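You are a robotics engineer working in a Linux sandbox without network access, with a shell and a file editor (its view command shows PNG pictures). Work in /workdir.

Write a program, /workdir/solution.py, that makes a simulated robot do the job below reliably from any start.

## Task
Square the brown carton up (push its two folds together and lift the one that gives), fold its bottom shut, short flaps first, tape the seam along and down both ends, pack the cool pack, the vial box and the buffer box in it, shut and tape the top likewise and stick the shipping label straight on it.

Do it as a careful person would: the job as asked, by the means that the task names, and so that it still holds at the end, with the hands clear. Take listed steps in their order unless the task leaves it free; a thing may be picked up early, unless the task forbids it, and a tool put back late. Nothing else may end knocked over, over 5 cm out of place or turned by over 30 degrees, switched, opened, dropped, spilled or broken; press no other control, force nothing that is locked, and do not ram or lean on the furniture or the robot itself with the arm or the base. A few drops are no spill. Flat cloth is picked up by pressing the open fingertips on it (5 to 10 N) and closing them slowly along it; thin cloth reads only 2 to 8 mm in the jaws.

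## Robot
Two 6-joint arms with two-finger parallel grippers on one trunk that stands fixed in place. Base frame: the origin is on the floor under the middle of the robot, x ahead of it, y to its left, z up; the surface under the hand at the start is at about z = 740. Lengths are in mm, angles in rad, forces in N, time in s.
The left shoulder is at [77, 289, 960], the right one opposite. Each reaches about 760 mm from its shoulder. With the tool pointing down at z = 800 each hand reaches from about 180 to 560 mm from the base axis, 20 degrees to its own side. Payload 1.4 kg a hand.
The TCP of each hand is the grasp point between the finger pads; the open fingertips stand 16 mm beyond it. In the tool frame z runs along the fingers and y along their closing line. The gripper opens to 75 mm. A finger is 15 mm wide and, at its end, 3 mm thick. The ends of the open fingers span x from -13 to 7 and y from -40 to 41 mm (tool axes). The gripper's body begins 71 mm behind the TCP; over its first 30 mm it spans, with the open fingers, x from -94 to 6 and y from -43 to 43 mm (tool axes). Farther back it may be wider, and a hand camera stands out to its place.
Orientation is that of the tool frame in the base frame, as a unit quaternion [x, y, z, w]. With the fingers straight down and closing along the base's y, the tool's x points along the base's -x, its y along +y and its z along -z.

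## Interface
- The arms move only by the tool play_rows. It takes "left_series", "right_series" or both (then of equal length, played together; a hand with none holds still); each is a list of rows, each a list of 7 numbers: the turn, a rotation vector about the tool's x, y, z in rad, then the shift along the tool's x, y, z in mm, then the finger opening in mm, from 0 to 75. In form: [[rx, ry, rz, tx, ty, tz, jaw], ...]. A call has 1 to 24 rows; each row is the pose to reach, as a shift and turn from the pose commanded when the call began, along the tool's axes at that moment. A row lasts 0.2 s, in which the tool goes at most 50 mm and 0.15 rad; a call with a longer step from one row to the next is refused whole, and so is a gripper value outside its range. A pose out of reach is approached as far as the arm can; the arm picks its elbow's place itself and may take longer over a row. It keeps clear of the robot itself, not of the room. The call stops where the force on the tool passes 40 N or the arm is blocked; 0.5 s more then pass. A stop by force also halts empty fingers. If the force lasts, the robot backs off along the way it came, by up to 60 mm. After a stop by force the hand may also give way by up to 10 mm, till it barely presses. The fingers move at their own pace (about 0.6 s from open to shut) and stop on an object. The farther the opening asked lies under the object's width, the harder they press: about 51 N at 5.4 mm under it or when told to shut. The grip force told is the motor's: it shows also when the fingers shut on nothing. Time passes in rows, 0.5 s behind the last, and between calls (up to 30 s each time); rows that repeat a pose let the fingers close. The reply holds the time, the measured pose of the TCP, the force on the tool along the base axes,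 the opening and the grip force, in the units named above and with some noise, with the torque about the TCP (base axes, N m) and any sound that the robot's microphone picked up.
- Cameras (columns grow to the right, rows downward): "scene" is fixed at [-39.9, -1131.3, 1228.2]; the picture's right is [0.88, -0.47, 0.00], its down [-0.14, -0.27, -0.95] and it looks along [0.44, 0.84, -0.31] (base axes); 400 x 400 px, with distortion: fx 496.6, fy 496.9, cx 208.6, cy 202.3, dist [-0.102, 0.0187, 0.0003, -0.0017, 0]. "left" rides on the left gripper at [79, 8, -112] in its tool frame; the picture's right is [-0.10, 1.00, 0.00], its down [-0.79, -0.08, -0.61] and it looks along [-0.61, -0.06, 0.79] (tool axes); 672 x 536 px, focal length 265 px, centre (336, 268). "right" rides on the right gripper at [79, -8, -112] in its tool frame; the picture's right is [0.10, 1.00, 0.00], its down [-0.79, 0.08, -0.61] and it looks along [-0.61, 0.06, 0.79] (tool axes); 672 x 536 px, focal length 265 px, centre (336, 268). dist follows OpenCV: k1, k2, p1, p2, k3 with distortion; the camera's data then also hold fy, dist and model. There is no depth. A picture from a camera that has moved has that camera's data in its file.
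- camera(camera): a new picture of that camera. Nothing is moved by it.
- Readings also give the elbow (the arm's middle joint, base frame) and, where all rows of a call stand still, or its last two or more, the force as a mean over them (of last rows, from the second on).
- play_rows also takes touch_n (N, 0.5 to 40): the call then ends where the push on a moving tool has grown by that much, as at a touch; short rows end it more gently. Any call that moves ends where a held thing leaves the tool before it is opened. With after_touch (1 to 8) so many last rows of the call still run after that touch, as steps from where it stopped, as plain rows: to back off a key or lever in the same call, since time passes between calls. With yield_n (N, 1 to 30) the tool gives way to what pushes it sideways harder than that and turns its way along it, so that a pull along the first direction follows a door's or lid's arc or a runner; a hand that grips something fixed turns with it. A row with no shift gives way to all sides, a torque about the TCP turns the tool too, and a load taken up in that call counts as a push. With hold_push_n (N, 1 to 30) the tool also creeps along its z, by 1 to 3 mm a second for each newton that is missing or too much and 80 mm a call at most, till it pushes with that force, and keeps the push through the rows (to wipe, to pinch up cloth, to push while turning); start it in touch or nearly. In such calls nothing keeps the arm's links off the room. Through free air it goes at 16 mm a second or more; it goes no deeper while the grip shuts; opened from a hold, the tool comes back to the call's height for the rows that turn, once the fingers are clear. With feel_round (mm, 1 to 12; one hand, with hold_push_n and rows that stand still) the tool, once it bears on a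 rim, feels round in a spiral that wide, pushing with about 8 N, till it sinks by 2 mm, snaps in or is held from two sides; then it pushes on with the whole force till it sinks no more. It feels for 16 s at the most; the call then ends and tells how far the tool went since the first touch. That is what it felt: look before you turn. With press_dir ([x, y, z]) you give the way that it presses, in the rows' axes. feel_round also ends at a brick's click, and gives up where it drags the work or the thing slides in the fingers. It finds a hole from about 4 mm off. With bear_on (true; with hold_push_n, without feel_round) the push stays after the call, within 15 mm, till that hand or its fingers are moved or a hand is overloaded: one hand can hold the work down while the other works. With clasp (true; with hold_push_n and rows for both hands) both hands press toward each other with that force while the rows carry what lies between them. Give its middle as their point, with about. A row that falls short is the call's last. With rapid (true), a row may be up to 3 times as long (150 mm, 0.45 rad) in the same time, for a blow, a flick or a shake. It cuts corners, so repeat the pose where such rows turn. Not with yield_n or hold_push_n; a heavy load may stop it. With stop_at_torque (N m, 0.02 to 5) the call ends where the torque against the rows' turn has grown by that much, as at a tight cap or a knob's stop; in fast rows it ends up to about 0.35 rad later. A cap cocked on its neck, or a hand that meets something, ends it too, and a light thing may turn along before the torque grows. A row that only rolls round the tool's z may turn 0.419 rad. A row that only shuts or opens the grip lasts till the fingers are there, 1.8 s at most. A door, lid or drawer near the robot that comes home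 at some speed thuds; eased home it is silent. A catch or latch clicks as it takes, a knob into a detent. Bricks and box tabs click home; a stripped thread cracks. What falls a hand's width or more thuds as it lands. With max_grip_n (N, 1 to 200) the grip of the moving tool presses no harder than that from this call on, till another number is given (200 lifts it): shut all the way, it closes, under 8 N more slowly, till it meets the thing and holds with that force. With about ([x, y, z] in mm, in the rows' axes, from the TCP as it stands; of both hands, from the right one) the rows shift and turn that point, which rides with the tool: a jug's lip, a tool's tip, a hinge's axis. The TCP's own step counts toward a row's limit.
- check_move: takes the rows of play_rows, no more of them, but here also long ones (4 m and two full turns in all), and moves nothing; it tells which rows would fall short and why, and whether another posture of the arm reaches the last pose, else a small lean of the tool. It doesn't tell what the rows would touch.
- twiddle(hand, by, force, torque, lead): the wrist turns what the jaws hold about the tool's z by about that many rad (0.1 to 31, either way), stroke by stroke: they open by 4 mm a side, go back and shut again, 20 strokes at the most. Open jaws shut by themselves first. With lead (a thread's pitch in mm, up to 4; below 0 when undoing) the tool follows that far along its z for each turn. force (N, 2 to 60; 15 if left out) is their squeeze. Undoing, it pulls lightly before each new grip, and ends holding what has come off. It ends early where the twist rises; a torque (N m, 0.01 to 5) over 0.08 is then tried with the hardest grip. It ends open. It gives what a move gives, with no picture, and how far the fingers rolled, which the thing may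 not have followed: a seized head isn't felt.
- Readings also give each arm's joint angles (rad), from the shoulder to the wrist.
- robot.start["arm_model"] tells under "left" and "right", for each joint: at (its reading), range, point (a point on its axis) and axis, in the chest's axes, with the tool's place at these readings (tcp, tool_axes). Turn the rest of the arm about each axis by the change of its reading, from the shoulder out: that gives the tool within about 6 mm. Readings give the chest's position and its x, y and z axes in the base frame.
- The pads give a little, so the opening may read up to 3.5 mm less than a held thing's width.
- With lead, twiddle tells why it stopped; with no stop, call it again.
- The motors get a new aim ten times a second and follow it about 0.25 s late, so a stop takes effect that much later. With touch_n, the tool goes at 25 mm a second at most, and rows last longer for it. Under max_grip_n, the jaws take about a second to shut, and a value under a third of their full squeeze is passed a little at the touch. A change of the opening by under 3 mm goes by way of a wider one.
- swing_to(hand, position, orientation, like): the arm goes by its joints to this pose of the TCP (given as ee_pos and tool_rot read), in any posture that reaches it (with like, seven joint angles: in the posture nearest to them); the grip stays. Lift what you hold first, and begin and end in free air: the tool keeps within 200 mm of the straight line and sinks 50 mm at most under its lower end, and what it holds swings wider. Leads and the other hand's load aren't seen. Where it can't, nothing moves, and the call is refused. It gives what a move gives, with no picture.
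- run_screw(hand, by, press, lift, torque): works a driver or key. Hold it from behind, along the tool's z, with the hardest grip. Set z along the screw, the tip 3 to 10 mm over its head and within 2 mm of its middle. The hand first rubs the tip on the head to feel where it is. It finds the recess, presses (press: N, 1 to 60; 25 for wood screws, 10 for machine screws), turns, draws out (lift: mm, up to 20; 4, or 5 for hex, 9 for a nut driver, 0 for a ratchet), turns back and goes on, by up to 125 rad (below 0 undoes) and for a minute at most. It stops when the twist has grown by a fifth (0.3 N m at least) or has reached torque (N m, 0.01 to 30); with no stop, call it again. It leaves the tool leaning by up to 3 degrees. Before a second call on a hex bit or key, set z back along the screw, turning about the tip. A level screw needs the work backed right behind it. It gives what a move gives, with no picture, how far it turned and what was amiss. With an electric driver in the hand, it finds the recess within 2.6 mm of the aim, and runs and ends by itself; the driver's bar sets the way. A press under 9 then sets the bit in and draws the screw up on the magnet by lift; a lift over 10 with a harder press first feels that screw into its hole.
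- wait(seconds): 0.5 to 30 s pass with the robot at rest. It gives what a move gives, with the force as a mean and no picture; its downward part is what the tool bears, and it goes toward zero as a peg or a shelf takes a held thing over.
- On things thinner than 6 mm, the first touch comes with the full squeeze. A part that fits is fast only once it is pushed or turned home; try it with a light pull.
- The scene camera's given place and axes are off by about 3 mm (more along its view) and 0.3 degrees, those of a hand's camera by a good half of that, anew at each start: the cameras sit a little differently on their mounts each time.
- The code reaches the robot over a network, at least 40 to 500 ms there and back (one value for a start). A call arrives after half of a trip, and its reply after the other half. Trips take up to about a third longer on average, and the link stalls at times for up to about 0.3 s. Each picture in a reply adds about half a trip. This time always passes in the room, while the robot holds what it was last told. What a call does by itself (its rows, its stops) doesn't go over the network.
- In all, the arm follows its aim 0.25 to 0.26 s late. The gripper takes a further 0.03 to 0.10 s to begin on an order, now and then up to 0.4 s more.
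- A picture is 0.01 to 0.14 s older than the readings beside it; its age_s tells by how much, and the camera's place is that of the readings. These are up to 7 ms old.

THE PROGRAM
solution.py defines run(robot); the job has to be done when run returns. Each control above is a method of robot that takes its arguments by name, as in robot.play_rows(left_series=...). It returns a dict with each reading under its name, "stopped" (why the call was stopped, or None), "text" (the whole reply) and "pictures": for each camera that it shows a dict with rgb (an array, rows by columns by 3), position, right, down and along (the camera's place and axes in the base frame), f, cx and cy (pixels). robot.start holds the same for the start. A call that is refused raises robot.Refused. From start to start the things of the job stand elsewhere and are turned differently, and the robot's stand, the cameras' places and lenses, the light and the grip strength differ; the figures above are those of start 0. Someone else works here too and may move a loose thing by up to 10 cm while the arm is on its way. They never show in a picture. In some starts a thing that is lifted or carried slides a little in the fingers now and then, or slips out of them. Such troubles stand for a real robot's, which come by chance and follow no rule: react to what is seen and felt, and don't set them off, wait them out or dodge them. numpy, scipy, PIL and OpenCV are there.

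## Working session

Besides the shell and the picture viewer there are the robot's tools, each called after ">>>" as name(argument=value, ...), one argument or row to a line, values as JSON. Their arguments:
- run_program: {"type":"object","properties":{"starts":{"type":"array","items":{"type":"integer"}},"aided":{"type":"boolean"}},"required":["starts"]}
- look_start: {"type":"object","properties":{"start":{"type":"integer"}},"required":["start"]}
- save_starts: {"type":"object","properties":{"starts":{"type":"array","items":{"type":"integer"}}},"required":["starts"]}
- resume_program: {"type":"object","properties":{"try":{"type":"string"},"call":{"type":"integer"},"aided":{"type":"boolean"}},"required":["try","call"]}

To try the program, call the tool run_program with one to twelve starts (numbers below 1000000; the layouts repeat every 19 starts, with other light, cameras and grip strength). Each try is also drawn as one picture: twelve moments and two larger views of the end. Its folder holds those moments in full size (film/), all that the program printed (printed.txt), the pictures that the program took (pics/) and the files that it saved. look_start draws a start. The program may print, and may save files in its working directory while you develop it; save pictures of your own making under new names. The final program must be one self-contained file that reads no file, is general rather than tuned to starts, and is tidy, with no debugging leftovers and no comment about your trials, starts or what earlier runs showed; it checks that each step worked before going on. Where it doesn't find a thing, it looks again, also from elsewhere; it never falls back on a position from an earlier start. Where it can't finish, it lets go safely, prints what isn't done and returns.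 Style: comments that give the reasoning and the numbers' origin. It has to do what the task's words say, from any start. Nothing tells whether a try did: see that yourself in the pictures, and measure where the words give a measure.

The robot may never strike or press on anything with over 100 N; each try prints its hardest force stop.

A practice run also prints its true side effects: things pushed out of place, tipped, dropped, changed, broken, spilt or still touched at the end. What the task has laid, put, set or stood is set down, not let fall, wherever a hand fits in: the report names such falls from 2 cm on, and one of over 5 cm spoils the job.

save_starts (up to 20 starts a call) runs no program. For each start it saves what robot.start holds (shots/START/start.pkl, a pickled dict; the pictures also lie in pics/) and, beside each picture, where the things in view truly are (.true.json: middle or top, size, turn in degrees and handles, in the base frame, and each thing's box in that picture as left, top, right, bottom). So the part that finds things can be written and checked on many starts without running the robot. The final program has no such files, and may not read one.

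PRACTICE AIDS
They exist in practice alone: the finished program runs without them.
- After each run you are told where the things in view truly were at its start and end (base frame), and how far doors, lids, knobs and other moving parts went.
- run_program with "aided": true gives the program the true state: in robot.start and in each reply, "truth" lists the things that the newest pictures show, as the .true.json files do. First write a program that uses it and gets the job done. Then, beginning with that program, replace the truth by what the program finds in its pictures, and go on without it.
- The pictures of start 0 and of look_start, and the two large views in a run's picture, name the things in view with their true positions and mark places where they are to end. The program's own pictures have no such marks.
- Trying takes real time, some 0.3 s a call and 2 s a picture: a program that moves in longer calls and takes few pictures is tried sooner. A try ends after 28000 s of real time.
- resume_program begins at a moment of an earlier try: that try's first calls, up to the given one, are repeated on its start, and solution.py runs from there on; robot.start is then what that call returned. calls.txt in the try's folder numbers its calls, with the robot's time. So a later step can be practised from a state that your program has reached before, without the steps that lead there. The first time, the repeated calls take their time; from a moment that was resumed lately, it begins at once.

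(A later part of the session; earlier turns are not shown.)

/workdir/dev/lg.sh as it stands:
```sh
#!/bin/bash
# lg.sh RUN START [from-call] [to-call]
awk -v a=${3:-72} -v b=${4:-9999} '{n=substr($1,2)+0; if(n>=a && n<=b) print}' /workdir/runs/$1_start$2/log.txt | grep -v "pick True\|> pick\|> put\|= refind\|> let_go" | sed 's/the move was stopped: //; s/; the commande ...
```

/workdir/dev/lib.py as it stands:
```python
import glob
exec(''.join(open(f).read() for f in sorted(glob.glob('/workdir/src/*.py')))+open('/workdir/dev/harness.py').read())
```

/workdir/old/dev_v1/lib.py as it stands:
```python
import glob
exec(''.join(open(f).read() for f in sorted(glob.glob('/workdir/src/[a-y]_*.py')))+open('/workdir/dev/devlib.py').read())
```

```bash
cd /workdir && cat src/k_packing.py src/l_label.py src/m_plan.py
```

```text
# ------------------------------------------------------------------- packing

# For each item, in the order of packing: its place across and along the carton and the height of
# its underside; the degrees by which the wrist leans toward the robot and outward, so that the
# hand's roots pass the flaps; and the fingertips' height over the item's underside. The cool
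# pack and the vial box go side by side, and the buffer box on the vial box.
BERTHS = {'cool pack': (37, -2, 7, 21, 0, 11), 'vial box': (-21, -7, 11, -9, 4, 26), 'buffer box': (-18, -2, 48, -8, 0, 16)}
ITEM_FORCE = 25     # N: ample for these weights, and it does not crush a card box
HAUL_JAW = 22.0


def item_jaw(item):
    return min(OPEN, item.width + 20)


def hand_gap(things, pose, jaw):
    return gap_to(things, placed(pose, hand_balls(jaw)))


def item_grips(body, item, things):
    """The upright grips across an item that are in reach and free of these things, the best first."""
    options = []
    for arm, turn in itertools.product(body.both, (0, np.pi)):
        grip = Pose((0, 0, BERTHS[item.name][5] + TIP[2]), rz(turn) @ axes(-Z, X))
        pose = item.frame @ grip
        room = min(arm.room(pose), arm.room(pose + 15 * Z))
        if room > 0.06 and min(hand_gap(things, pose + up * Z, item_jaw(item)) for up in (0, 25, 60)) > 4:
            if gap_to(things, arm_balls(arm, arm.joints(pose), item_jaw(item))[4:]) > 4:
                options.append((room, arm, grip))
    return [option[1:] for option in sorted(options, key=lambda option: -option[0])]


def others(body, *names):
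    return [thing for name, thing in body.things.items() if name not in names]


def haul_poses(body, item, shift):
    """The nearer hand's poses that slide an item by a shift, with both tips on its top."""
    arm = min(body.both, key=lambda arm: np.linalg.norm(item.frame.p + shift / 2 - arm_base(arm.hand)))
    places = [item.frame.p + item.size[2] * Z + t * shift for t in np.linspace(0, 1, int(np.linalg.norm(shift) / 8) + 3)]
    farthest = max(places, key=lambda place: np.linalg.norm(place - arm_base(arm.hand)))
    facing = rz(np.arctan2(*(farthest - arm_base(arm.hand))[1::-1])) @ leaning(0, 10)
    turn = arm.eased(Pose(farthest + 30 * Z, facing), 0.2).R
    return arm, [pointing(Pose(), place, turn, vec(-3 + 9 * min(1, 4 * abs(turn[2, 0])), 0, 16)) for place in places]


def haul_way(body, ground, item, things):
    """The shortest free shift that brings an item to where a hand can grip it, or None."""
    rim = item.balls()
    allowed = min(4, gap_to(things, placed(item.frame, rim)) - 2)
    for far, turn in itertools.product(range(30, 200, 15), rad(np.arange(0, 360, 15))):
        way = rz(turn) @ X
        frames = [item.frame + step * way for step in range(0, far + 1, 15)]
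        if (ground.gap(placed(frames[-1], rim)) > 5 and gap_to(things, np.vstack([placed(frame, rim) for frame in frames])) > allowed
                and all(item_grips(body, item.moved(frame), things) for frame in frames[-2:])):
            arm, poses = haul_poses(body, item, far * way)
            if all(arm.room(pose) > 0.05 and hand_gap(things, pose, HAUL_JAW) > 4 for pose in (poses[0], poses[-1])):
                return far * way
    return None


def haul(body, ground, name):
    """Slides an item that no hand can grip to where one can. Returns whether there was a way."""
    item = body.things[name]
    shift = haul_way(body, ground, item, others(body, name))
    if shift is None:
        return False
    arm, poses = haul_poses(body, item, shift)
    slide(body, name, {arm: poses}, 4, 2, HAUL_JAW)
    body.things[name] = item.moved(item.frame + shift)
    refind(body, name, look_round(body, item.frame.p + shift, 280, [arm]), body.both)
    return True


def lay_in(body, arm):
    """Lowers the held item into the carton, leaning the wrist as it goes down, and lets go."""
    box, item = body.things['carton'], arm.thing
    x, y, floor, tilt, lean, _ = BERTHS[item.name]
    # The camera is to stand out to the arm's own side, over the short flap.
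    spin = rz(arm.side * np.pi / 2 * np.sign(arm.grasp.R[0, 0]))

    def at(share, height):
        turn = ry(-rad(tilt * share)) @ rx(-arm.side * rad(lean * share))
        edge = item.width / 2 * abs(turn[2, 0])
        return arm.eased(arm.carrying(box.frame @ Pose((x * share, y * arm.side, height + edge), turn @ spin)), 0.12)

    travel(body, {arm: at(0, 205)})
    check_hold(arm)
    confirm(body, 'carton', arm)
    body.move({arm: [at(0, 170), at(0, 140), at(0.2, 115)]}, 20)
    body.settle(arm)
    body.move({arm: [at(0.6, floor + 45), at(0.9, floor + 20), at(1, floor + 8), at(1, floor)]}, 8)
    out = [at(0.9, floor + 20), at(0.6, floor + 45), at(0.2, 115)], [at(0, 150), at(0, 200)]
    check_hold(arm)
    arm.hold()
    body.fingers(arm, min(OPEN, arm.width + 6), 4, max_grip_n=200)
    body.move({arm: out[0]}, 12)
    body.move({arm: out[1]}, 25)


def seen_inside(body, name, arm):
    """Looks into the carton from above for an item's colour."""
    box = body.things['carton']
    views = look(body, {arm: (box.middle.p, box.frame @ (-15, 30 * arm.side, 370))})
    height = BERTHS[name][2] + ITEMS[name][0][2]
    area = 4 * (vote(views, ITEMS[name][2], plane(box.frame + height * Z, (-SHORT, -LONG), (SHORT, LONG))) > 0.5).sum()
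    return area > 250


def pack(body, ground, name):
    for _ in range(6):
        grips = item_grips(body, body.things[name], others(body, name))
        if not grips:
            if not haul(body, ground, name):
                break
            continue
        arm, grip = grips[0]
        rest(body, body.arms[OTHER[arm.hand]])
        if pick(body, name, arm, grip, item_jaw(body.things[name]), ITEM_FORCE):
            item = arm.thing
            lay_in(body, arm)
            if seen_inside(body, name, arm):
                return
            body.things[name] = search(body, name, item.frame.p, body.both, 3)
    raise Failed(f'the {name} cannot be taken')


# ----------------------------------------------------------------- labelling

PINCH = 12.0        # how far the fingertips reach onto the label's free end, which stands out by 23 mm
LABEL_X = -35.0     # the middle of the near long flap, so that the label lies flat beside the seam


def pinch_pose(frame, place, pitch=35.0):
    """Fingers along the label and pitched down, one above it and one below."""
    return pointing(frame, place, ry(rad(pitch)) @ axes(X, Y))


def peel_poses(label):
    """Before the label, close before it, at its free end, and pulled up from there."""
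    frame, back = label.frame @ Pose((PINCH - 57, 0, Label.HEIGHT)), ry(rad(35)) @ -X
    return [pinch_pose(frame, place) for place in (70 * back + 20 * Z, 35 * back, (-12, 0, 3), (0, 0, 0), (30, 0, 83), (-40, 0, 140))]


def peel(body):
    right = body.right
    for _ in range(3):
        planned = body.things['label']
        label = refind(body, 'label', look_round(body, planned.frame.p + Label.HEIGHT * Z, 230, [right]), [right])
        if label.frame.gap(planned.frame)[0] < 15:
            break
    before, near, under, end, up, away = peel_poses(label)
    travel(body, {right: before}, 26)
    body.move({right: [near]}, 15)
    body.settle(right)
    body.move({right: [under, end]}, 8)
    body.settle(right)
    body.fingers(right, 0, 5, max_grip_n=200)
    body.move({right: [up]}, 5)
    body.move({right: [away, right.eased(Pose((*away.p[:2], TABLE + 270), away.R))]}, 15)


def stick(body):
    """Lets the hanging label's far end touch the lid and lowers the pinched end round that. The
    left hand holds it down while the right one lets go."""
    left, right = body.both
    lid = body.things['carton'].lid
    frame = lid @ Pose((LABEL_X, 0, 0), rz(np.pi / 2))

    def at(slope, up=0.0):
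        """It hangs from the fingers at a slope of 48 degrees, with 101 mm between its ends."""
        return pinch_pose(frame, ry(rad(slope)) @ (-101, 0, 0) + (57, 0, up), np.interp(slope, (10, 48), (31, 35)))

    def finger(y, up=0.0):
        return pointing(lid, (LABEL_X, y, up), leaning(32))

    travel(body, {right: at(48, 70)})
    confirm(body, 'carton', right)
    body.move({right: [at(48, 25)]}, 15)
    body.settle(right)
    body.move({right: [at(48, 8)] + [at(slope) for slope in (48, 40, 32, 24, 16, 8, 3)]}, 8)
    body.play({left: route(body, left, finger(60, 70), 0)}, {left: 0})
    body.move({left: [finger(35, 20)]}, 20)
    body.settle(left)
    body.press({left: (TIP, [(finger(y, up), -force * Z) for y, up, force in (
        (35, 10, 0), (35, 3, 0), (35, 0, 2), (35, 0, 6), (35, 0, 6), (35, 0, 2), (35, 10, 0), (20, 14, 0), (5, 12, 0),
        (5, 3, 0), (5, 0, 2), (5, 0, 6), (5, 0, 6))])})
    end = right.meant
    body.move({right: [end + 4 * Z] * 2}, jaws={right: 10})
    body.move({right: [end + lid.R @ (0, -10, 5), end + lid.R @ (0, -25, 6)]}, 4)
    body.move({right: [end + lid.R @ (0, -70, 40)]}, 15)
    body.press({left: (TIP, [(finger(5, up), -force * Z) for up, force in ((0, 2), (5, 0), (20, 0), (50, 0))])})
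    rest(body, right)


def smooth(body, frame):
    """Dabs the label down all over with both fingertips; rubbing would drag it."""
    left = body.left

    def at(along, across, up):
        return pointing(frame, (along, across, up), rz(-np.pi / 2) @ outward(1, 20))

    travel(body, {left: left.eased(at(35, 0, 60))}, 24)
    body.move({left: [at(35, 0, 16)]}, 20)
    body.settle(left)
    body.press({left: (TIP, [(at(along, across, up), -force * Z)
                             for along, across in ((35, 0), (35, 24), (35, -24), (0, -24), (0, 24), (-15, 0), (-35, 0), (-35, 24), (-35, -24))
                             for up, force in ((14, 0), (4, 0), (0, 3), (0, 7), (0, 7), (0, 2), (14, 0))])})
    body.move({left: [left.eased(left.meant + 50 * Z)]})


def stuck_label(body):
    """The label as it lies on the lid (its frame, x to the left), or None."""
    box, views = measure(body, body.things['carton'])
    label = Label(box.lid @ Pose((LABEL_X, 0, 0), rz(np.pi / 2)))
    label.x[3] = box.lid.p[2] - TABLE - Label.HEIGHT
    label.spread[3] = 2
    return label.frame + Label.HEIGHT * Z if fit(label, views).support > 0.45 else None


# ------------------------------------------------------------- making room

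# Where the carton's middle is in each stance. Both arms reach all their poses best at these
# places, and still do with them shifted by up to 20 mm.
PLACES = {stance: Pose((x, y, TABLE)) for stance, (x, y) in
          {'lying': (378, -10), 'stilts': (388, 0), 'lying shut': (398, 10), 'upright': (373, 20)}.items()}


def filled(frame, half_x, half_y, heights=(5,)):
    points = np.vstack([plane(frame + up * Z, (-half_x, -half_y), (half_x + 1, half_y + 1), 18).reshape(-1, 3) for up in heights]
                       + [Block(frame, (-half_x, -half_y, heights[0]), (half_x, half_y, heights[-1])).balls()[:, :3]])
    return np.c_[points, np.zeros(len(points))]


def low(parts):
    """Of sets of balls, those that things on the table may meet."""
    balls = np.vstack(parts)
    return balls[balls[:, 2] - balls[:, 3] < TABLE + 110]


def squaring_zone(body, F):
    """Balls that fill the room which the walls and the hands sweep in squaring up."""
    box = Box(F, 'lying')
    hands = [(stop_pose(F, 1, shift=shift), 0) for shift in ((0, 0, 0), (0, 25, 8), (0, 80, 50))]
    hands += [(poke_pose(F, (3, -285, 1)), 0), (raise_pose(F, 1, 15, 22), 50)]
    hands += [(clasp_pose(arm, box, box, 0, 25), OPEN) for arm in body.both]
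    return low([placed(pose, hand_balls(jaw)) for pose, jaw in hands]
               + [filled(F @ Pose((0, -SHORT, 0)), 127, 187), filled(F @ Pose((0, -60, 0)), 127, 175, (40, 75)),
                  filled(F @ Pose((0, LEFT_FOLD, 0), rx(rad(30))) @ Pose((0, SHORT, 0)), 127, SHORT)])


def work_zone(body):
    """Likewise for the carton, the hands and the gun in tipping, turning and taping."""
    boxes = [Box(frame, stance) for stance, frame in PLACES.items()]
    hands = [clasp_pose(arm, box, goal, share, gap) for arm in body.both for box, goal in zip(boxes, boxes[1:])
             for share, gap in ((0, 25), (0.25, 0), (0.5, 0), (0.75, 0), (1, 25))]
    return low([placed(pose, hand_balls(OPEN)) for pose in hands]
               + [placed(gun_frame(boxes[3].lid, y, z), Gun(Pose()).balls()) for y, z in ((-139, -52), (-165, -20))]
               + [filled(PLACES[stance] @ Pose(R=rz(yaw)), SHORT + BOARD, LONG + BOARD, (5, 70))
                  for stance in ('stilts', 'upright') for yaw in rad(np.arange(0, 180, 20))]
               + [filled(PLACES['lying shut'] - 40 * X, 95, LONG + BOARD, (5, 70))])


class Plan:
    """The places for the work, as near to the best ones as the feeder, the leaflet and the
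    table's edge allow, and the room that it takes up."""

    def __init__(self, body, ground):
        self.ground, fixed = ground, [body.things['label'], body.things['leaflet']]

        def freedom(zone, near_side):
            return min(gap_to(fixed, zone), ground.gap(near_side[None]), 14)

        zone = work_zone(body)
        shift = max((vec(x, y, 0) for x in range(-20, 21, 5) for y in range(-20, 21, 5)), key=lambda shift: freedom(
            zone + np.r_[shift, 0], PLACES['stilts'].p + shift - SHORT * X) - 0.2 * np.linalg.norm(shift))
        self.places = {stance: frame + shift for stance, frame in PLACES.items()}
        best = self.places['lying']
        local = placed(best.inv(), squaring_zone(body, best))

        def merit(F):
            room = min(body.right.room(raise_pose(F, 1, 150)), body.left.room(stop_pose(F, 1, 30, (0, 130, 140))))
            return freedom(placed(F, local), F @ (-55, 0, 0)) + 100 * min(room, 0.15) - np.dot(F.gap(best), (0.04, 12))

        F = max((Pose(best.p + (x, y, 0), rz(rad(yaw))) for x in range(-75, 16, 15) for y in range(-30, 31, 10)
                 for yaw in range(-20, 11, 5)), key=merit)
        self.places['flat'] = F @ Pose((0, -SHORT, 0))
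        self.zone = np.vstack([zone + np.r_[shift, 0], placed(F, local)])
        self.carton = Box(self.places['upright'], 'upright')
        self.home = self.station = None     # of the gun


def drag_way(body, plan):
    """Stops for the flat carton's middle on the way to its place that keep it off the things
    that stay; the least gap to these; and balls that fill the room that it sweeps."""
    start, goal = body.things['carton'].middle, plan.places['flat']
    fixed, rim = others(body, 'carton', *ITEMS), Block(Pose(), (-127, -187, 0), (127, 187, 12)).balls()
    allowed = [min(10, thing.gap(placed(start, rim)) - 1) for thing in fixed]

    def frames(way):
        return [a.toward(b, t) for a, b in zip([start] + way, way) for t in np.linspace(0, 1, int(max(a.gap(b) / vec(15, 0.08))) + 2)]

    def spare(way):
        swept = np.vstack([placed(frame, rim) for frame in frames(way)])
        return min(0, min(thing.gap(swept) - gap for thing, gap in zip(fixed, allowed)))

    ways = [[goal]] + [[Pose(start.toward(goal, share).p + (x, y, 0), start.toward(goal, turn).R), goal]
                       for x, y in sorted(itertools.product((0, -25, 25, -50), (0, 40, 80)), key=np.linalg.norm)
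                       for share, turn in ((1, 0), (0.5, 0), (0, 0), (0.5, 1), (1, 0.5))]
    way = ways[0] if spare(ways[0]) == 0 else max(ways, key=spare)
    return way, spare(way), np.vstack([filled(frame, 127, 187) for frame in frames(way)[::2] + [goal]])


def at_packing(body, plan, name):
    """What will stand about when it is this item's turn to be packed."""
    return others(body, 'carton', *list(BERTHS)[:list(BERTHS).index(name) + 1]) + [plan.carton]


def parking(body, plan, name, keep_out, arm, grip):
    """A frame for an item outside some room, from which it can be packed later; or None."""
    item, things = body.things[name], others(body, name)
    ground, spots = plan.ground, plane(Pose((0, 0, TABLE)), (190, -560), (590, 560), 12).reshape(-1, 3)
    spots = spots[np.hypot(*(spots - arm_base(arm.hand))[:, :2].T) < 530]
    room = np.minimum(2 * ground.room, ground.room_among(keep_out, item.size[2] + 10))
    options = []
    for turn in map(rz, rad((0, 45, 90, 135))):
        balls = placed(Pose(R=turn), item.balls()) + np.c_[spots, np.zeros(len(spots))][:, None]
        # Between two items there has to be room for a finger as well.
        gaps = np.min([ground.gaps(balls, room)] + [thing.gaps(balls.reshape(-1, 4)).reshape(len(spots), -1) - 12 * isinstance(thing, Item)
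                                                    for thing in things], axis=(0, 2))
        for spot, gap in zip(spots[gaps > 6], gaps[gaps > 6]):
            for frame in (Pose(spot, turn), Pose(spot, turn @ rz(np.pi))):
                reach = arm.room(frame @ grip + 10 * Z)
                if reach > 0.15:
                    options.append((min(gap, 22) + 30 * min(reach, 0.4) - 0.01 * np.linalg.norm(spot - item.frame.p), frame))
    for _, frame in sorted(options, key=lambda option: -option[0]):
        if hand_gap(things, frame @ grip, item_jaw(item)) > 6 and item_grips(body, item.moved(frame), at_packing(body, plan, name)):
            return frame
    return None


def park(body, plan, name, keep_out):
    """Takes an item out of some room, or at least nearer to that. Returns whether it did anything."""
    item = body.things[name]
    grips = item_grips(body, item, others(body, name))
    for arm, grip in grips:
        frame = parking(body, plan, name, keep_out, arm, grip)
        if frame:
            if pick(body, name, arm, grip, item_jaw(item), ITEM_FORCE):
                put(body, arm, frame, item_jaw(item))
            return True
    return False


def gun_station(body, plan, gun):
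    """A free place for the gun from which the right hand takes it for taping."""
    right = body.right
    things, rim = others(body, Gun.name), gun.balls()
    keep_out = np.vstack([plan.zone] + [placed(pose, hand_balls(26)) for pose in peel_poses(body.things['label'])[:4]])

    def merit(frame):
        balls, poses = placed(frame, rim), [frame @ grip for grip in (CARRY, GRIP)]
        room = min(right.room(pose + up * Z) for pose in poses for up in (0, 70))
        if room < 0.1:
            return -1000
        gap = min(gap_to(things, balls), gun.moved(frame).gap(keep_out), plan.ground.gap(balls) + 10,
                  *(hand_gap(things, pose, GUN_JAW) for pose in poses))
        return min(gap, 25) + 60 * min(room, 0.3) - 0.02 * np.linalg.norm(frame @ Gun.HUB - (420, -410, TABLE)) - 5 * abs(frame.yaw - rad(70))

    frame = max((Pose(vec(x, y, TABLE) - rz(yaw) @ Gun.HUB * (1, 1, 0), rz(yaw)) for x in range(300, 481, 20)
                 for y in range(-560, -359, 25) for yaw in rad((55, 70, 85, 100))), key=merit)
    if merit(frame) < 0:
        raise Failed('there is no room for the tape gun')
    return frame


def station_gun(body, plan):
    """Carries the gun to its station unless it lies there. Its home is where it is first taken from."""
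    if plan.station is None or max(body.things[Gun.name].frame.gap(plan.station) / vec(25, 0.2)) > 1:
        take_gun(body, CARRY)
        gun = body.right.thing
        plan.home = plan.home or gun.frame
        plan.station = gun_station(body, plan, gun)
        put(body, body.right, plan.station, GUN_JAW)


def review(body):
    """Looks the table over and measures the loose things anew."""
    views = [view for y in (260, -40, -380) for view in look_round(body, vec(420, y, TABLE), 330, body.both)]
    for name in ('carton', Gun.name, 'label', *ITEMS):
        refind(body, name, nearest(views, body.things[name].frame.p, 4), body.both)


def packable(body, plan, name):
    item, things = body.things[name], at_packing(body, plan, name)
    return bool(item_grips(body, item, things)) or haul_way(body, plan.ground, item, things) is not None


def clear_one(body, plan, keep_out, for_packing):
    """Moves one item that lies in some room or, with for_packing, could not be packed from where
    it lies. Returns whether there was any."""
    names = [name for name in ITEMS if body.things[name].gap(keep_out) < 4 or for_packing and not packable(body, plan, name)]
    if not names:
        return False
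    if not (any(park(body, plan, name, np.vstack([keep_out, plan.zone])) for name in names)
            or any(haul(body, plan.ground, name) for name in names if not item_grips(body, body.things[name], others(body, name)))
            or not for_packing and any(park(body, plan, name, keep_out) for name in names)):
        raise Failed('there is no room to put the items aside')
    return True


def make_room(body, plan):
    """Slides the flat carton to its place and puts everything else out of the work's way."""
    reviewed = False
    for _ in range(30):
        flat = body.things['carton']
        if max(flat.middle.gap(plan.places['flat']) / vec(13, rad(6))) > 1:
            way, spare, swept = drag_way(body, plan)
            if spare < -6 and plan.station is None:
                station_gun(body, plan)
            elif not clear_one(body, plan, swept, False):
                drag(body, way[0])
                refind(body, 'carton', look_round(body, body.things['carton'].middle.p, 330, body.both), body.both)
        elif plan.station is None:
            station_gun(body, plan)
        elif not clear_one(body, plan, plan.zone, True):
            if reviewed:
                return
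            review(body)
            reviewed = True
    raise Failed('the table cannot be cleared')
```

```bash
cd /workdir && cat src/f_finding.py; grep -n "wait" -B12 -A8 old/dev_v1/steps.py | sed -n 1,90p
```

```text
# ------------------------------------------------------------ finding things

def patches(mask, points, smallest):
    """The connected patches of a mask with at least so many mm², the largest first, as xy points."""
    labels, count = ndimage.label(mask)
    cell = np.linalg.norm(points[1, 0] - points[0, 0]) ** 2
    sizes = np.bincount(labels.ravel(), minlength=count + 1)[1:] * cell
    return [points[labels == k + 1][:, :2] for k in np.argsort(-sizes) if sizes[k] >= smallest]


def oblong(patch):
    """The frame (x along it) and the sides of the least rectangle round a patch."""
    centre, sides, angle = cv2.minAreaRect(patch.astype(np.float32))
    return Pose((*centre, TABLE), rz(rad(angle + 90 * (sides[1] > sides[0])))), sorted(sides, reverse=True)


def closed(mask, cells):
    return cv2.morphologyEx(mask.astype(np.uint8), cv2.MORPH_CLOSE, np.ones((cells, cells))) > 0


def nearest(views, point, count):
    """The views that show a point best."""
    def merit(view):
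        seen = view.sample(view.rgb, plane(Pose(point), (-60, -60), (61, 61), 30))[1].mean()
        sight = view.pose.p - point
        return seen * sight[2] / np.linalg.norm(sight) ** 2
    return sorted(views, key=merit, reverse=True)[:count]


def best_fit(guesses, views, least_support, **options):
    shapes = [fit(guess, nearest(views, guess.frame.p, 5), **options) for guess in guesses]
    return max((shape for shape in shapes if shape.support >= least_support), key=lambda shape: shape.support, default=None)


def find_flat(views):
    grid = whole_table(8)
    mask = cv2.morphologyEx(np.uint8(vote(views, 'card', grid) > 0.55), cv2.MORPH_OPEN, np.ones((9, 9))) > 0
    for patch in patches(mask, grid, 30000)[:1]:
        # Things that touch it may spoil the patch, so lay its known size over that at all angles.
        cells = patch[::7]
        def cover(yaw):
            local = cells @ rz(yaw)[:2, :2]
            middle = np.median(local, axis=0)
            return (np.abs(local - middle) < (125, 185)).all(axis=1).sum(), rz(yaw)[:2, :2] @ middle
        yaw = max(rad(np.arange(-90, 90)), key=lambda yaw: cover(yaw)[0])
        middle = Pose((*cover(yaw)[1], TABLE), rz(yaw))
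        flat = best_fit([Flat(middle @ Pose((0, 75, 0)))], views, 0.35)
        if flat is None:
            return None
        # The slits between the upper flaps lie 35 mm off the middle, toward the left fold.
        middle = flat.frame @ Pose((0, -75, 12))
        def slit(frame):
            grid = plane(frame, (-120, 23), (121, 48), 1)
            shade = [view.sample(view.rgb[..., 0], grid) for view in nearest(views, frame.p, 6)]
            rows = np.vstack([light[seen.all(axis=1) & (np.abs(np.arange(-120, 121)) > 56)] for light, seen in shade]) + 1.0
            return np.mean(1 - rows[:, 8:17].min(axis=1) / np.median(rows, axis=1)) if len(rows) else 0
        middle = max((middle, middle @ Pose(R=rz(np.pi))), key=slit)
        return fit(Flat(middle @ Pose((0, 75, 0))), nearest(views, middle.p, 8), (6, 4, 3))
    return None


def find_item(name, views, faces=1):
    """The item as it lay at first or, after a fall, on any of its three faces; or None."""
    (length, width, height), _, colour = ITEMS[name]
    grid = whole_table(height)
    mask = closed(vote(views, colour, grid) > 0.5, 5)
    best = None
    for patch in patches(mask, grid, 250 if colour == 'purple' else 900)[:2]:
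        frame, _ = oblong(patch)
        # The vial box is found by its stripe, which runs along one edge.
        shifts = (-21, 21) if colour == 'purple' else (0,)
        for size in ((length, width, height), (length, height, width), (width, height, length))[:faces]:
            guesses = [Item(frame @ Pose((0, shift, 0)), name, size) for shift in shifts]
            item = best_fit(guesses, views, 0.3, reaches=(14, 10, 7, 5, 4, 3))
            if item and (best is None or item.support > best.support + 0.12):
                best = item
    return best


def find_gun(views):
    grid = whole_table(45)
    red = patches(vote(views, 'red', grid) > 0.5, grid, 900)[:4]
    guesses = []
    for hub, handle in itertools.permutations(red, 2):
        way = hub.mean(axis=0) - handle.mean(axis=0)
        if 80 < np.linalg.norm(way) < 170 and oblong(handle)[1][0] / oblong(handle)[1][1] > oblong(hub)[1][0] / oblong(hub)[1][1]:
            turn = rz(np.arctan2(way[1], way[0]) - np.arctan2(26, 125))
            guesses.append(Gun(Pose(np.r_[hub.mean(axis=0), TABLE] - turn @ Gun.HUB, turn)))
    return best_fit(guesses, views, 0.4)


def find_label(views):
    """White paper that has the feeder's dark top round three of its sides."""
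    grid = whole_table(Label.HEIGHT)
    paper, dark = (vote(views, colour, grid).astype(np.float32) for colour in ('paper', 'dark'))
    x, y = np.meshgrid(*[np.arange(-100, 101, 2.0)] * 2, indexing='ij')
    options = []
    for yaw in rad(np.arange(-60, 61, 5)):
        along, across = np.cos(yaw) * x + np.sin(yaw) * y, np.cos(yaw) * y - np.sin(yaw) * x
        inner = (np.abs(along) < 57) & (np.abs(across) < 38)
        rim = (along > -25) & (along < 80) & (np.abs(across) < 56) & ~inner
        score = sum(cv2.filter2D(image, -1, np.float32(mask / mask.sum()), borderType=cv2.BORDER_CONSTANT)
                    for image, mask in ((paper, inner), (dark, rim)))
        at = np.unravel_index(score.argmax(), score.shape)
        options.append((score[at], Pose(grid[at], rz(yaw))))
    score, frame = max(options, key=lambda option: option[0])
    return best_fit([Label(frame)], views, 0.35, reaches=(8, 6, 4, 3, 3)) if score > 0.9 else None


def find_box(views, stance, flaps):
    """The squared carton, from the patch that all views see as cardboard a little over the table."""
    grid = whole_table(40)
    mask = cv2.morphologyEx(np.uint8(vote(views, 'card', grid) > 0.8), cv2.MORPH_OPEN, np.ones((15, 15))) > 0
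    guesses = [Box(Pose((*np.median(patch, axis=0), TABLE), rz(yaw)), stance, flaps)
               for patch in patches(mask, grid, 12000)[:2] for yaw in rad(np.arange(-75, 90, 30))]
    return best_fit(guesses, views, 0.5, reaches=(40, 30, 24, 16, 10, 6, 4, 3))


def find_leaflet(views, pairs):
    """The leaning plane that holds the most of the matched spots behind the work."""
    pairs = pairs[np.abs(ray_misses(views, pairs)[0]) < 1.5]
    places, turns = np.array([view.pose.p for view in views]), np.array([view.pose.R for view in views])
    i, j = pairs[:, :2].astype(int).T
    a, b = np.einsum('nij,nj->ni', turns[i], pairs[:, 2:5]), np.einsum('nij,nj->ni', turns[j], pairs[:, 5:])
    normal = np.cross(a, b)
    square = (normal ** 2).sum(axis=1)
    spots = (places[i] + a * ((np.cross(places[j] - places[i], b) * normal).sum(axis=1) / (square + 1e-9))[:, None])[square > 0.04]
    spots = spots[((spots > (450, -600, TABLE + 15)) & (spots < (950, 600, TABLE + 290))).all(axis=1)]
    best = 40, None
    for turn in (rz(yaw) @ ry(lean) for yaw in rad(np.arange(-40, 41)) for lean in rad(np.arange(14, 38, 2))):
        counts = np.histogram(spots @ turn[:, 0], np.arange(-300, 900, 3))[0]
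        counts = counts[1:] + counts[:-1]
        best = max(best, (counts.max(), (turn, 3 * counts.argmax() - 297)), key=lambda option: option[0])
    if best[1] is None:
        return None
    turn, depth = best[1]
    local = spots @ turn
    across = np.percentile(local[np.abs(local[:, 0] - depth) < 4, 1], (1, 99))
    # It is 420 mm wide and 300 mm long up its slope, and its foot stands out by 10 mm.
    foot = turn @ (depth, across.mean(), (TABLE - turn[2, 0] * depth) / turn[2, 2])
    half = max(210, 420 - np.ptp(across) / 2 - 20)
    return Block(Pose(foot, turn), (-10, -half, -100), (150, half, 305))


class Ground:
    """Where things may be put: the table, where it is bare or only the job's things stand on it."""

    def __init__(self, views, things):
        self.grid = whole_table()
        cells = np.c_[self.grid.reshape(-1, 3), np.zeros(self.grid[..., 0].size)]
        taken = np.min([thing.gaps(cells) for thing in things], axis=0).reshape(self.grid.shape[:2]) < 25
        bare = cv2.morphologyEx(np.uint8(vote(views, 'table', self.grid) > 0.3), cv2.MORPH_OPEN, np.ones((5, 5))) > 0
        labels, _ = ndimage.label(bare | taken)
        bare &= labels == np.bincount(labels[labels > 0]).argmax()
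        table = np.zeros(bare.shape, np.uint8)
        cv2.fillConvexPoly(table, cv2.convexHull(cv2.findNonZero(np.uint8(bare))), 1)
        # Whatever else stands there shows edges from all sides, even if it has the table's colour.
        free = (table > 0) & closed(taken | bare & (vote(views, 'smooth', self.grid) > 0.12), 7)
        labels, _ = ndimage.label(~free)
        free |= (np.bincount(labels.ravel()) < 150)[labels]
        self.room = self.distances(free)

    @staticmethod
    def distances(free):
        return 2 * cv2.distanceTransform(np.pad(np.uint8(free), 1), cv2.DIST_L2, cv2.DIST_MASK_PRECISE)[1:-1, 1:-1]

    def cells(self, balls):
        return (balls[..., :2] - self.grid[0, 0, :2]) / 2

    def room_among(self, balls, height):
        """For each cell, the distance to the nearest of these balls below a height."""
        taken, over = np.zeros(self.room.shape, np.uint8), np.maximum(balls[:, 2] - TABLE - height, 0)
        for (row, column), radius, rise in zip(np.round(self.cells(balls)).astype(int), balls[:, 3], over):
            if rise <= radius:
                cv2.circle(taken, (int(column), int(row)), int(np.sqrt(radius ** 2 - rise ** 2) / 2), 1, -1)
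        return self.distances(~closed(taken, 13))

    def gaps(self, balls, room=None):
        return ndimage.map_coordinates(self.room if room is None else room, np.moveaxis(self.cells(balls), -1, 0), order=0)

    def gap(self, balls):
        return self.gaps(balls).min()
7-    """plans: arm -> (poses, forces, at)"""
8-    rows={a:[] for a in plans}; bias={a:[] for a in plans}
9-    for a,(poses,forces,at) in plans.items():
10-        forces=np.broadcast_to(np.array(forces,float),(len(poses),3))
11-        for p,f in zip(poses,forces):
12-            q=a.errors.joints(p)
13-            if joint_room(q)<0: raise Failed(f'{a.hand} unreachable {p.p}')
14-            rows[a].append(q); bias[a].append(getattr(a,'b0',0)+a.effort(q,f,at)+carry(a,q))
15-    return b.play(rows,jaws,bias,**o)
16-def track(b,plans,chunk=2,gain=.6,most=8,free=None,jaws=None,lag=99,**o):
17-    """like drive, but between short calls adds the force that the lag shows to be missing (not along `free`)"""
18-    n=len(next(iter(plans.values()))[0])
19:    i=waits=0
20-    while i<n:
21:        part={a:(p[i:i+chunk] if not waits else [p[i:i+chunk][-1]]*len(p[i:i+chunk]),np.broadcast_to(np.array(f,float),(n,3))[i:i+chunk]+getattr(a,'fx',0),at) for a,(p,f,at) in plans.items()}
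22-        why=drive(b,part,jaws and {a:np.broadcast_to(j,n)[i:i+chunk] for a,j in jaws.items()},**o)
23-        if why: return why
24-        worst=0
25-        for a,(p,f,at) in part.items():
26-            T=np.array([load_torque(a.hand,a.q,forward(a.hand,a.q)@at,e) for e in np.eye(3)]); C=1000*(T/STIFFNESS)@T.T
27-            e=a.meant@at-a.pose@at
28-            if free is None: d=np.linalg.solve(C,e)
29-            else: U=np.linalg.svd([free])[2][1:]; d=U.T@np.linalg.solve(U@C@U.T,U@e)
30-            fx=getattr(a,'fx',0)+gain*d; a.fx=fx*min(1,most/np.linalg.norm(fx)); worst=max(worst,np.linalg.norm(e if free is None else U@e))
31:        if worst>lag and waits<3: waits+=1
32:        else: i+=chunk; waits=0
33-def both(b,lp,rp,step=30,jaws=None,**o):
34-    return b.play({b.left:b.left.line(lp,step),b.right:b.right.line(rp,step)},jaws,**o)
35-def relax(b,*arms):
36-    for a in arms: a.b0=np.zeros(6); a.bias=np.zeros(6); a.fx=np.zeros(3)
37-def leaning(F,p,side=0,back=0,spin=0,tip=TIP):
38-    R=ry(-rad(back))@rx(-rad(side))@rz(rad(spin))@DOWN
39-    return F@Pose(vec(*p)-R@tip,R)
40-def drag(b,G):
--
118-    L,R=b.left,b.right; arms=(L,R); AT=vec(4,0,15)
119-    def at(a,t,off=0):
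120-        s=SIDE[a.hand]; t=rad(t); d=3.5+off
121-        return finger(B,(0,s*(110-r*np.sin(t)+d*np.cos(t)),r*np.cos(t)+d*np.sin(t)),np.interp(deg(t),(100,150),(32,22)),s,tip=AT)
122-    def force(a,t,k):
123-        f=k*np.interp(t,(t0,t0+45),(.5,3)); t=rad(min(t,110)); return B.R@(0,-SIDE[a.hand]*f*np.cos(t),-f*np.sin(t))
124-    b.play({a:a.arc(a.eased(at(a,0,25)+(0,0,20))) for a in arms},jaws={L:30,R:30}); both(b,[at(L,t0,15)],[at(R,t0,15)],15); b.settle(L,R); L.b0,R.b0=L.bias.copy(),R.bias.copy()
125-    def go(ts,k=1):
126-        drive(b,{a:([at(a,t) for t in ts],[force(a,t,k) for t in ts],AT) for a in arms})
127-    for a,c in ((t0,min(peak,70)),(min(peak,70),peak)):
128-        if c>a: go(np.linspace(a,c,int((c-a)/5)+2))
129-    print('peak',flaps(b,end),end=' ')
130:    while hold>0: b.take(b.robot.wait(seconds=min(hold,30))); hold-=30
131-    go(np.linspace(peak,max(peak-70,0),12),0)
132-    relax(b,L,R); both(b,[L.eased(at(L,0,25)+(0,0,20))],[R.eased(at(R,0,25)+(0,0,20))]); print('rest',flaps(b,end))
133-def bar_axes(az,slope,roll): return rz(rad(az))@ry(rad(slope))@rx(rad(roll))@ry(-rad(45))@axes(-Z,X)
134-def flap_point(s,t,r,d,y):
135-    t=rad(t); return vec(s*(75-r*np.sin(t)+d*np.cos(t)),y,3.7+r*np.cos(t)+d*np.sin(t))
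136-ON=vec(-37,0,-11)
137-def long_flaps(b,B,end,held=False,yn=68,yf=-10):
138-    L,R=b.left,b.right; MID=vec(-50,0,-24); AT={L:ON,R:vec(6,10,-16)}
```

```bash
cd /workdir && sed -n 116,175p old/dev_v1/steps.py | cut -c1-260; grep -h "peak" runs/*/printed.txt | cut -c1-200 | tail -30
```

```text
def short_flaps(b,B,peak,end,t0=0,hold=0,r=52):
    """B: frame in the middle of the open face at the short flaps' hinge height"""
    L,R=b.left,b.right; arms=(L,R); AT=vec(4,0,15)
    def at(a,t,off=0):
        s=SIDE[a.hand]; t=rad(t); d=3.5+off
        return finger(B,(0,s*(110-r*np.sin(t)+d*np.cos(t)),r*np.cos(t)+d*np.sin(t)),np.interp(deg(t),(100,150),(32,22)),s,tip=AT)
    def force(a,t,k):
        f=k*np.interp(t,(t0,t0+45),(.5,3)); t=rad(min(t,110)); return B.R@(0,-SIDE[a.hand]*f*np.cos(t),-f*np.sin(t))
    b.play({a:a.arc(a.eased(at(a,0,25)+(0,0,20))) for a in arms},jaws={L:30,R:30}); both(b,[at(L,t0,15)],[at(R,t0,15)],15); b.settle(L,R); L.b0,R.b0=L.bias.copy(),R.bias.copy()
    def go(ts,k=1):
        drive(b,{a:([at(a,t) for t in ts],[force(a,t,k) for t in ts],AT) for a in arms})
    for a,c in ((t0,min(peak,70)),(min(peak,70),peak)):
        if c>a: go(np.linspace(a,c,int((c-a)/5)+2))
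    print('peak',flaps(b,end),end=' ')
    while hold>0: b.take(b.robot.wait(seconds=min(hold,30))); hold-=30
    go(np.linspace(peak,max(peak-70,0),12),0)
    relax(b,L,R); both(b,[L.eased(at(L,0,25)+(0,0,20))],[R.eased(at(R,0,25)+(0,0,20))]); print('rest',flaps(b,end))
def bar_axes(az,slope,roll): return rz(rad(az))@ry(rad(slope))@rx(rad(roll))@ry(-rad(45))@axes(-Z,X)
def flap_point(s,t,r,d,y):
    t=rad(t); return vec(s*(75-r*np.sin(t)+d*np.cos(t)),y,3.7+r*np.cos(t)+d*np.sin(t))
ON=vec(-37,0,-11)
def long_flaps(b,B,end,held=False,yn=68,yf=-10):
    L,R=b.left,b.right; MID=vec(-50,0,-24); AT={L:ON,R:vec(6,10,-16)}
    st=lambda:f'{flaps(b,end)} {th(b)} {box_frame(b).p} {deg(box_frame(b).yaw):.1f}'
    def bar(z,y=0):
        Q=rz(rad(22))@rx(rad(45))@axes(-Z,Y); return B@Pose(vec(2,y+8,z)-Q@MID,Q)
    def at(a,t,off=0):
        if a is L: Q=bar_axes(np.interp(t,(65,88),(-128,-135)),np.interp(t,(45,72,88),(17,12,4)),np.interp(t,(50,80),(35,28)))
        else: Q=ry(-rad(np.interp(t,(45,72),(39,43))))@rx(rad(40))@axes(-Z,-Y)
        s=-SIDE[a.hand]; return B@Pose(flap_point(s,t,75.8,2,yn if a is L else yf)+(s*off*.3,0,off)-Q@AT[a],Q)
    def force(a,t):
        return B.R@(SIDE[a.hand]*np.interp(t,(0,12,30,50,75),(2,4.5+(a is R),3+(a is R),2,0)),0,-np.interp(t,(0,30,50,75,90),(8,8,6,6,16 if a is L else 5))-(a is R))
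    def go(ts,*arms):
        track(b,{a:([at(a,t) for t in ts],[force(a,t) for t in ts],AT[a]) for a in arms},chunk=3,gain=.5,most=4,free=Z); show(b,*arms,tag=f'{ts[-1]} '+st()+str([a.fx for a in arms]))
        if any(flaps(b,end)[2+(a is R)]<ts[-1]-25 for a in arms): raise Failed('jam')
    def touch(*arms): drive(b,{a:([at(a,0,o) for o in (8,3,0,0,0)],[force(a,0)*k*vec(k,1,1) for k in (0,.1,.4,.7,1)],AT[a]) for a in arms}); print('touch',st())
    if held:
        b.play({R:R.arc(R.eased(bar(85,-170))),L:L.arc(L.eased(at(L,0,25)+(0,90,10)))},jaws={L:0,R:0})
        both(b,[L.eased(at(L,0,22)+(0,20,0)),at(L,0,14)],[R.eased(bar(75,-30)),bar(45)],20); b.settle(L,R); L.b0,R.b0=L.bias.copy(),R.bias.copy()
        zs=np.linspace(40,-18,10); drive(b,{R:([bar(z) for z in zs],[(0,0,-f) for f in np.interp(zs,(-18,25),(9,0))],MID)}); show(b,R,tag=st())
        touch(L); go(np.linspace(2,44,13),L)
        b.play({R:R.line([bar(0),bar(12,-5),bar(16,-110),R.eased(bar(30,-190)),R.eased(bar(85,-200))],15)},biases={R:np.zeros(6)}); relax(b,R); print('bar out',st())
        b.swing(R,R.eased(at(R,0,30)+(0,-110,15))); b.move(R,R.eased(at(R,0,30)),at(R,0,14),step=20); b.settle(R); R.b0=R.bias.copy()
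        touch(R); go(np.linspace(2,44,10),R)
    else:
        b.play({a:a.arc(a.eased(at(a,0,30)+(0,100*SIDE[a.hand],15))) for a in (L,R)},jaws={L:0,R:0})
        both(b,[L.eased(at(L,0,30)),at(L,0,14)],[R.eased(at(R,0,30)),at(R,0,14)],20); b.settle(L,R); L.b0,R.b0=L.bias.copy(),R.bias.copy()
        touch(L,R); go(np.linspace(2,20,6),L,R); go(np.linspace(24,44,6),L,R)
    go(np.linspace(48,76,9),L,R); L.fx*=0; R.fx*=0
    ts=np.r_[np.linspace(78,90,6),90,90]; drive(b,{L:([at(L,t) for t in ts],[force(L,t) for t in ts],ON),R:([at(R,min(t,82)) for t in ts],(0,0,-4),AT[R])}); print(st())
    drive(b,{R:([at(R,82,o) for o in (0,5,15,30)],[(0,0,-f) for f in (2,0,0,0)],TIP)}); relax(b,R); b.move(R,R.eased(R.meant+(0,-160,40))); show(b,L,tag=st())
def gun_frame(b):
    t=b.robot.truth['red tape gun']; return Pose((*t['centre'][:2],TABLE),rz(rad(t['yaw'])))
CARRY=Pose((-76,-18,28),DOWN); GRIP=Pose((-38,-18,28),axes(-Z,X)); ROLLER=vec(143,-52,29); NOSE=GRIP.inv()@ROLLER; RR=11.5
def gun_at(B,y,z,al,x=0):
    """tool pose with the roller's middle at (x,y,z) of frame B and the handle raised by al toward +y"""
    c,s=np.cos(rad(al)),np.sin(rad(al)); Q=np.array([[0,-c,-s],[0,-s,c],[-1,0,0]]).T
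    return B@Pose(vec(x,y,z)-Q@ROLLER,Q)@GRIP
def pick_gun(b,grip):
    R=b.right; P=gun_frame(b)@grip
    ts=np.linspace(80,peak,10); go(ts,f(ts))
peak [123.5, 124.1, 0.3, 0.0] rest [75.3, 75.8, 0.2, 0.0]
peak [126.7, 126.5, 0.2, 0.0] rest [77.1, 77.0, 0.2, 0.0]
peak [126.1, 125.8, 0.2, 0.0] rest [77.1, 77.0, 0.2, 0.0]
peak [124.9, 128.0, 0.2, 0.0] rest [77.1, 78.0, 0.2, 0.0]
peak [125.5, 128.1, 0.2, 0.0] rest [77.4, 78.5, 0.2, 0.0]
peak [145.6, 146.2, 0.2, 0.0] rest [89.7, 90.8, 0.2, 0.0]
peak [100.8, 100.8, 1.0, -0.8] rest [52.6, 52.5, 1.0, -0.7]
```

```bash
cd /workdir && dev/lg.sh 074 7 150 420 | cut -c1-230
```

```text
#150 t309 > review 
#163 t336 > push_folds_together [380. 1. 740.]@1
#166 t341 confirm carton s1.00 [1. 0.3] 0.1° s1.00 [-0. 0.3] 0.0° s0.99 [1.5 0.2] 0.2° || err [-1.6 1.4] 0.1°
#181 t367 = push_folds_together 110.09648809626513
#181 t367 > raise_walls [380. 1. 740.]@1 1 110.09648809626513 15 150
#193 t400 = measure (from 190) lying [383.7 15.4] 1.8° s0.95 sk -5.9 fl [-1. -1. -2. -1.] | err [-1.8 1.9 -0. ] -0.5° walls 84.0 b 0,0,0,0 t 0,0,0,0
#193 t400 STEP seal_bottom
#193 t400 > clasp 
#197 t409 confirm carton s0.93 [ 0.2 -0. ] 0.1° s0.96 [-0.5 -1. ] 0.1° s0.89 [-0.2 -0.5] 0.5° || err [-1.8 1.9 -0. ] -0.5
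#209 t436 = measure (from 205) stilts [387.9 -5.1] 1.6° s0.77 sk 2.8 fl [-3. -7. 0. -0.] | err [-2.1 -4.6 0.4] 0.0° walls 88.5 b 0,0,0,0 t 0,0,0,0
#212 t439 = measure (from 209) stilts [386.7 -10.7] 1.5° s0.82 sk 7.9 fl [-4. 13. 26. -1.] | err [ -3.3 -10.2 0.4] 0.0° walls 88.5 b 0,0,0,0 t 0,0,0,0
#212 t439 > fold_short_flaps 152
#215 t443 confirm carton s0.82 [-0.1 11.4] -0.7° s0.79 [0.7 8.2] -0.0° s0.90 [ 9.3 14.3] -5.5° || err [ -3.3 -10.2 0.4] 0
#226 t464 = measure (from 223) stilts [387.3 -16.8] 3.1° s0.94 sk 0.3 fl [93. 94. -1. -3.] | err [-4.7 -2.3 0.2] -1.0° walls 87.4 b 76,73,-1,-1 t 0,0,0,1
#226 t464 > fold_long_flaps False
#229 t470 confirm carton s0.85 [2.8 3.1] 0.4° s0.79 [3.9 4.3] 1.3° s0.96 [ 2.8 -1. ] 0.1° || err [-4.7 -2.3 0.2] -1.0
#241 t490 STOPPED stopped in row 3 (right hand): the arm was blocked (hand on something outside)
#243 t492 FAILED stopped in row 3 (right hand): the arm was blocked (hand on something outside) play:429 < press:463 < follow:470 < bend:1892 < fold_long_flaps:1923 < seal:2067 < seal_bottom:2571
#253 t510 = measure (from 250) stilts [375.6 -19.1] -5.6° s0.94 sk -3.0 fl [96. 93. 0. -1.] | err [-3.9 5.4 0.1] 0.3° walls 89.2 b 75,73,0,0 t 0,0,0,0
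#256 t512 = measure (from 253) stilts [375.9 -19.3] -5.6° s0.87 sk -3.9 fl [99. 92. 0. -2.] | err [-3.6 5.2 -0.1] 0.3° walls 89.2 b 75,73,0,0 t 0,0,0,0
#256 t512 > fold_long_flaps False
#259 t518 confirm carton s0.85 [ 1.7 -6.3] -0.1° s0.75 [ 2.9 -3.9] -0.2° s0.95 [ 0.5 -9.1] -0.1° || err [-3.6 5.2 -0.1] 0.3°
#271 t537 STOPPED stopped in row 3 (right hand): the arm was blocked (hand on something outside)
#273 t539 FAILED stopped in row 3 (right hand): the arm was blocked (hand on something outside) play:429 < press:463 < follow:470 < bend:1892 < fold_long_flaps:1923 < seal:2067 < seal_bottom:2571
#283 t556 = measure (from 280) stilts [360.8 -27.3] -13.9° s0.87 sk -4.5 fl [100. 92. -1. -2.] | err [-3.2 3.7 -0.2] -0.5° walls 89.0 b 75,73,0,0 t 0,0,0,0
#286 t559 = measure (from 283) stilts [360.8 -26.4] -13.8° s0.95 sk -4.0 fl [103. 92. -1. -1.] | err [-3.2 4.6 -0.3] -0.4° walls 89.0 b 75,73,0,0 t 0,0,0,0
#286 t559 > fold_long_flaps False
#289 t564 confirm carton s0.89 [ 0.9 -5.1] 0.2° s0.85 [ 2.8 -3.9] 0.3° s0.96 [-1.1 -7.9] 0.2° || err [-3.2 4.6 -0.3] -0.4
#304 t589 > tape_half 
#319 t616 gauge [ 0.9 -0.1 1.5] (array([-4.9, 1. , -1.6]), 92) 21.9
#342 t665 = measure (from 338) stilts [342. -14.8] -20.7° s0.79 sk -2.9 fl [66. 65. 47. -5.] | err [-2.5 3.2 -0.4] -0.6° walls 89.2 b 87,86,47,-3 t 0,0,1,1
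#342 t665 > fold_long_flaps False
#345 t672 confirm carton s0.86 [-0.1 -2.3] -0.0° s0.82 [ 3.2 -2.6] 0.0° s0.84 [-2. -2.6] -0.0° || err [-2.5 3.2 -0.4] -0.6
#360 t697 > tape_half 
#369 t717 FAILED the right arm does not reach [ 234. -305. 1137.] reach:299 < line:342 < move:433 < tape_half:2001 < seal:2068 < seal_bottom:2571
#381 t740 STEP return_gun
#410 t788 end real 961 cpu 74 rss 310
```

```bash
cd /workdir && cat dev/data.py | head -60; ls runs/074_start7; ls runs/074_start7/pics | head -20; ls runs/074_start7/pics | wc -l; sed -n 1,12p runs/074_start7/calls.txt | cut -c1-200; cat dev/mont.py
```

```text
exec(open('/workdir/dev/lib.py').read())
from PIL import Image
class Stub:
    def __init__(s,start): s.start=start
def load(run):
    log=pickle.load(open(f'/workdir/runs/{run}/log.pkl','rb')); S=pickle.load(open(f'/workdir/runs/{run}/shots.pkl','rb'))
    files=[f for f in sorted(glob.glob(f'/workdir/runs/{run}/pics/*.png')) if '/000_' not in f]
    b=Body(Stub(log[0])); V=[]; T={}
    for d in log:
        for t in d.get('truth') or []: T[t['name']]=t
    for v,f in zip(S,files):
        a=b.arms[v['cam']]; a.lean=v['lean']; o=b.arms[OTHER[a.hand]]; o.q=v['other']; a.width=75
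        V.append(View(b,a,dict(v['raw'],rgb=np.array(Image.open(f).convert('RGB')))))
    return b,V,T
def save(ims,cols,f='/workdir/tmp/m.png',scale=1):
    ims=list(ims); ims+= [np.zeros_like(ims[0])]*(-len(ims)%cols)
    W=np.vstack([np.hstack(ims[i:i+cols]) for i in range(0,len(ims),cols)])
    Image.fromarray(cv2.resize(W.astype(np.uint8),None,fx=scale,fy=scale,interpolation=cv2.INTER_AREA)).save(f)
def plan_grid(x0=120,x1=800,y0=-760,y1=700,s=2.,z=TABLE):
    A,B=np.meshgrid(np.arange(x1,x0,-s),np.arange(y1,y0,-s),indexing='ij'); return np.dstack([A,B,np.full_like(A,z)])
def median_ortho(V,G):
    S=[]
    for v in V:
        im,ok=v.sample(v.rgb,G); im=im.astype(np.float32); im[~ok]=np.nan; S.append(im)
    import warnings; warnings.simplefilter('ignore')
    return np.nan_to_num(np.nanmedian(S,0))
def loadcal(n,key='P'):
    b,V,T=load(f'{RUNS[n]}_start{n}'); P,x=pickle.load(open(f'/workdir/tmp/{key}_{n}.pkl','rb'))
    for h in x: b.arms[h].errors.x=x[h].copy()
    for v in V: v.update()
    return b,V,T,P
def tpose(t,z=None): return Pose((*t['centre'][:2],t['centre'][2] if z is None else z),rz(rad(t.get('yaw',0))))
def true_frames(T):
    o={}
    o['flat']=flat_truth(T)
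    for k in ITEMS: o[k]=tpose(T[k],TABLE)
    o['gun']=tpose(T['red tape gun'],TABLE); o['label']=tpose(T['shipping label'],TABLE)@Pose(R=rz(np.pi/2)); return o
def err(s,F,period=2*np.pi): return 'none' if s is None else '%s %.1f° s%.2f'%(s.frame.p[:2]-F.p[:2],deg(wrap(s.frame.yaw-F.yaw,period)),s.support)
def draw(v,shapes,reach=3):
    im=v.rgb.copy()
    for s in shapes:
        if s is None: continue
        for p in outline(v,s.solids())[1]: cv2.circle(im,tuple(np.round(p).astype(int)),1,(0,255,0),-1)
    return im

def flat_truth(T):
    if 'brown carton' in T: t=T['brown carton']; return Pose((*t['centre'][:2],TABLE),rz(rad(t['yaw']+90)))
    for k,off in (('left',35),('back',-150),('right',-185)):
        w=T.get(f'brown carton {k} wall')
        if w: Q=rz(np.arctan2(-w['axis'][1],-w['axis'][0])); return Pose(vec(*w['centre'][:2],TABLE)-Q@(0,off,0),Q)
RUNS={n:'068' for n in (1,6,11,14,18)}|{n:'069' for n in (0,2,3,4,5,7,8)}
def loadw(n):
    b,V,T,P=loadcal(n); x,S,lf,g=pickle.load(open(f'/workdir/tmp/W_{n}.pkl','rb'))
    for h in x: b.arms[h].errors.x=x[h].copy()
    for v in V: v.update()
    for a in b.both: balance(a,V)
    return b,V,T,P,S,lf,g
calls.pkl
calls.txt
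film
film.png
log.txt
pics
plan.pkl
printed.txt
solution.py
states.pkl
views.pkl
000_left.json
000_left.png
000_right.json
000_right.png
000_scene.json
000_scene.png
006_right.json
006_right.png
008_right.json
008_right.png
011_right.json
011_right.png
014_right.json
014_right.png
016_right.json
016_right.png
019_right.json
019_right.png
022_right.json
022_right.png
196
1 1.0 s swing_to
2 3.0 s play_rows
3 6.5 s swing_to
4 8.4 s play_rows
5 8.7 s camera
6 11.5 s play_rows
7 11.8 s camera
8 14.8 s play_rows
9 15.1 s camera
10 17.9 s play_rows
11 18.1 s camera
12 22.7 s play_rows
import sys
from PIL import Image, ImageDraw
import os
def mont(files,out,cols=3,scale=1.0,rot=False):
    ims=[Image.open(f).convert('RGB') for f in files]
    if rot: ims=[im.rotate(180) if 'scene' not in f else im for im,f in zip(ims,files)]
    w=int(max(i.width for i in ims)*scale);h=int(max(i.height for i in ims)*scale)
    rows=(len(ims)+cols-1)//cols
    W=Image.new('RGB',(w*cols,h*rows))
    for k,(im,f) in enumerate(zip(ims,files)):
        s=min(w/im.width,h/im.height)
        im=im.resize((int(im.width*s),int(im.height*s)),Image.LANCZOS)
        ImageDraw.Draw(im).text((4,4),os.path.basename(f),fill=(255,255,0))
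        W.paste(im,((k%cols)*w,(k//cols)*h))
    W.save(out)
if __name__=='__main__':
    a=sys.argv[1:]
    mont(a[3:],a[0],int(a[1]),abs(float(a[2])),float(a[2])<0)
```

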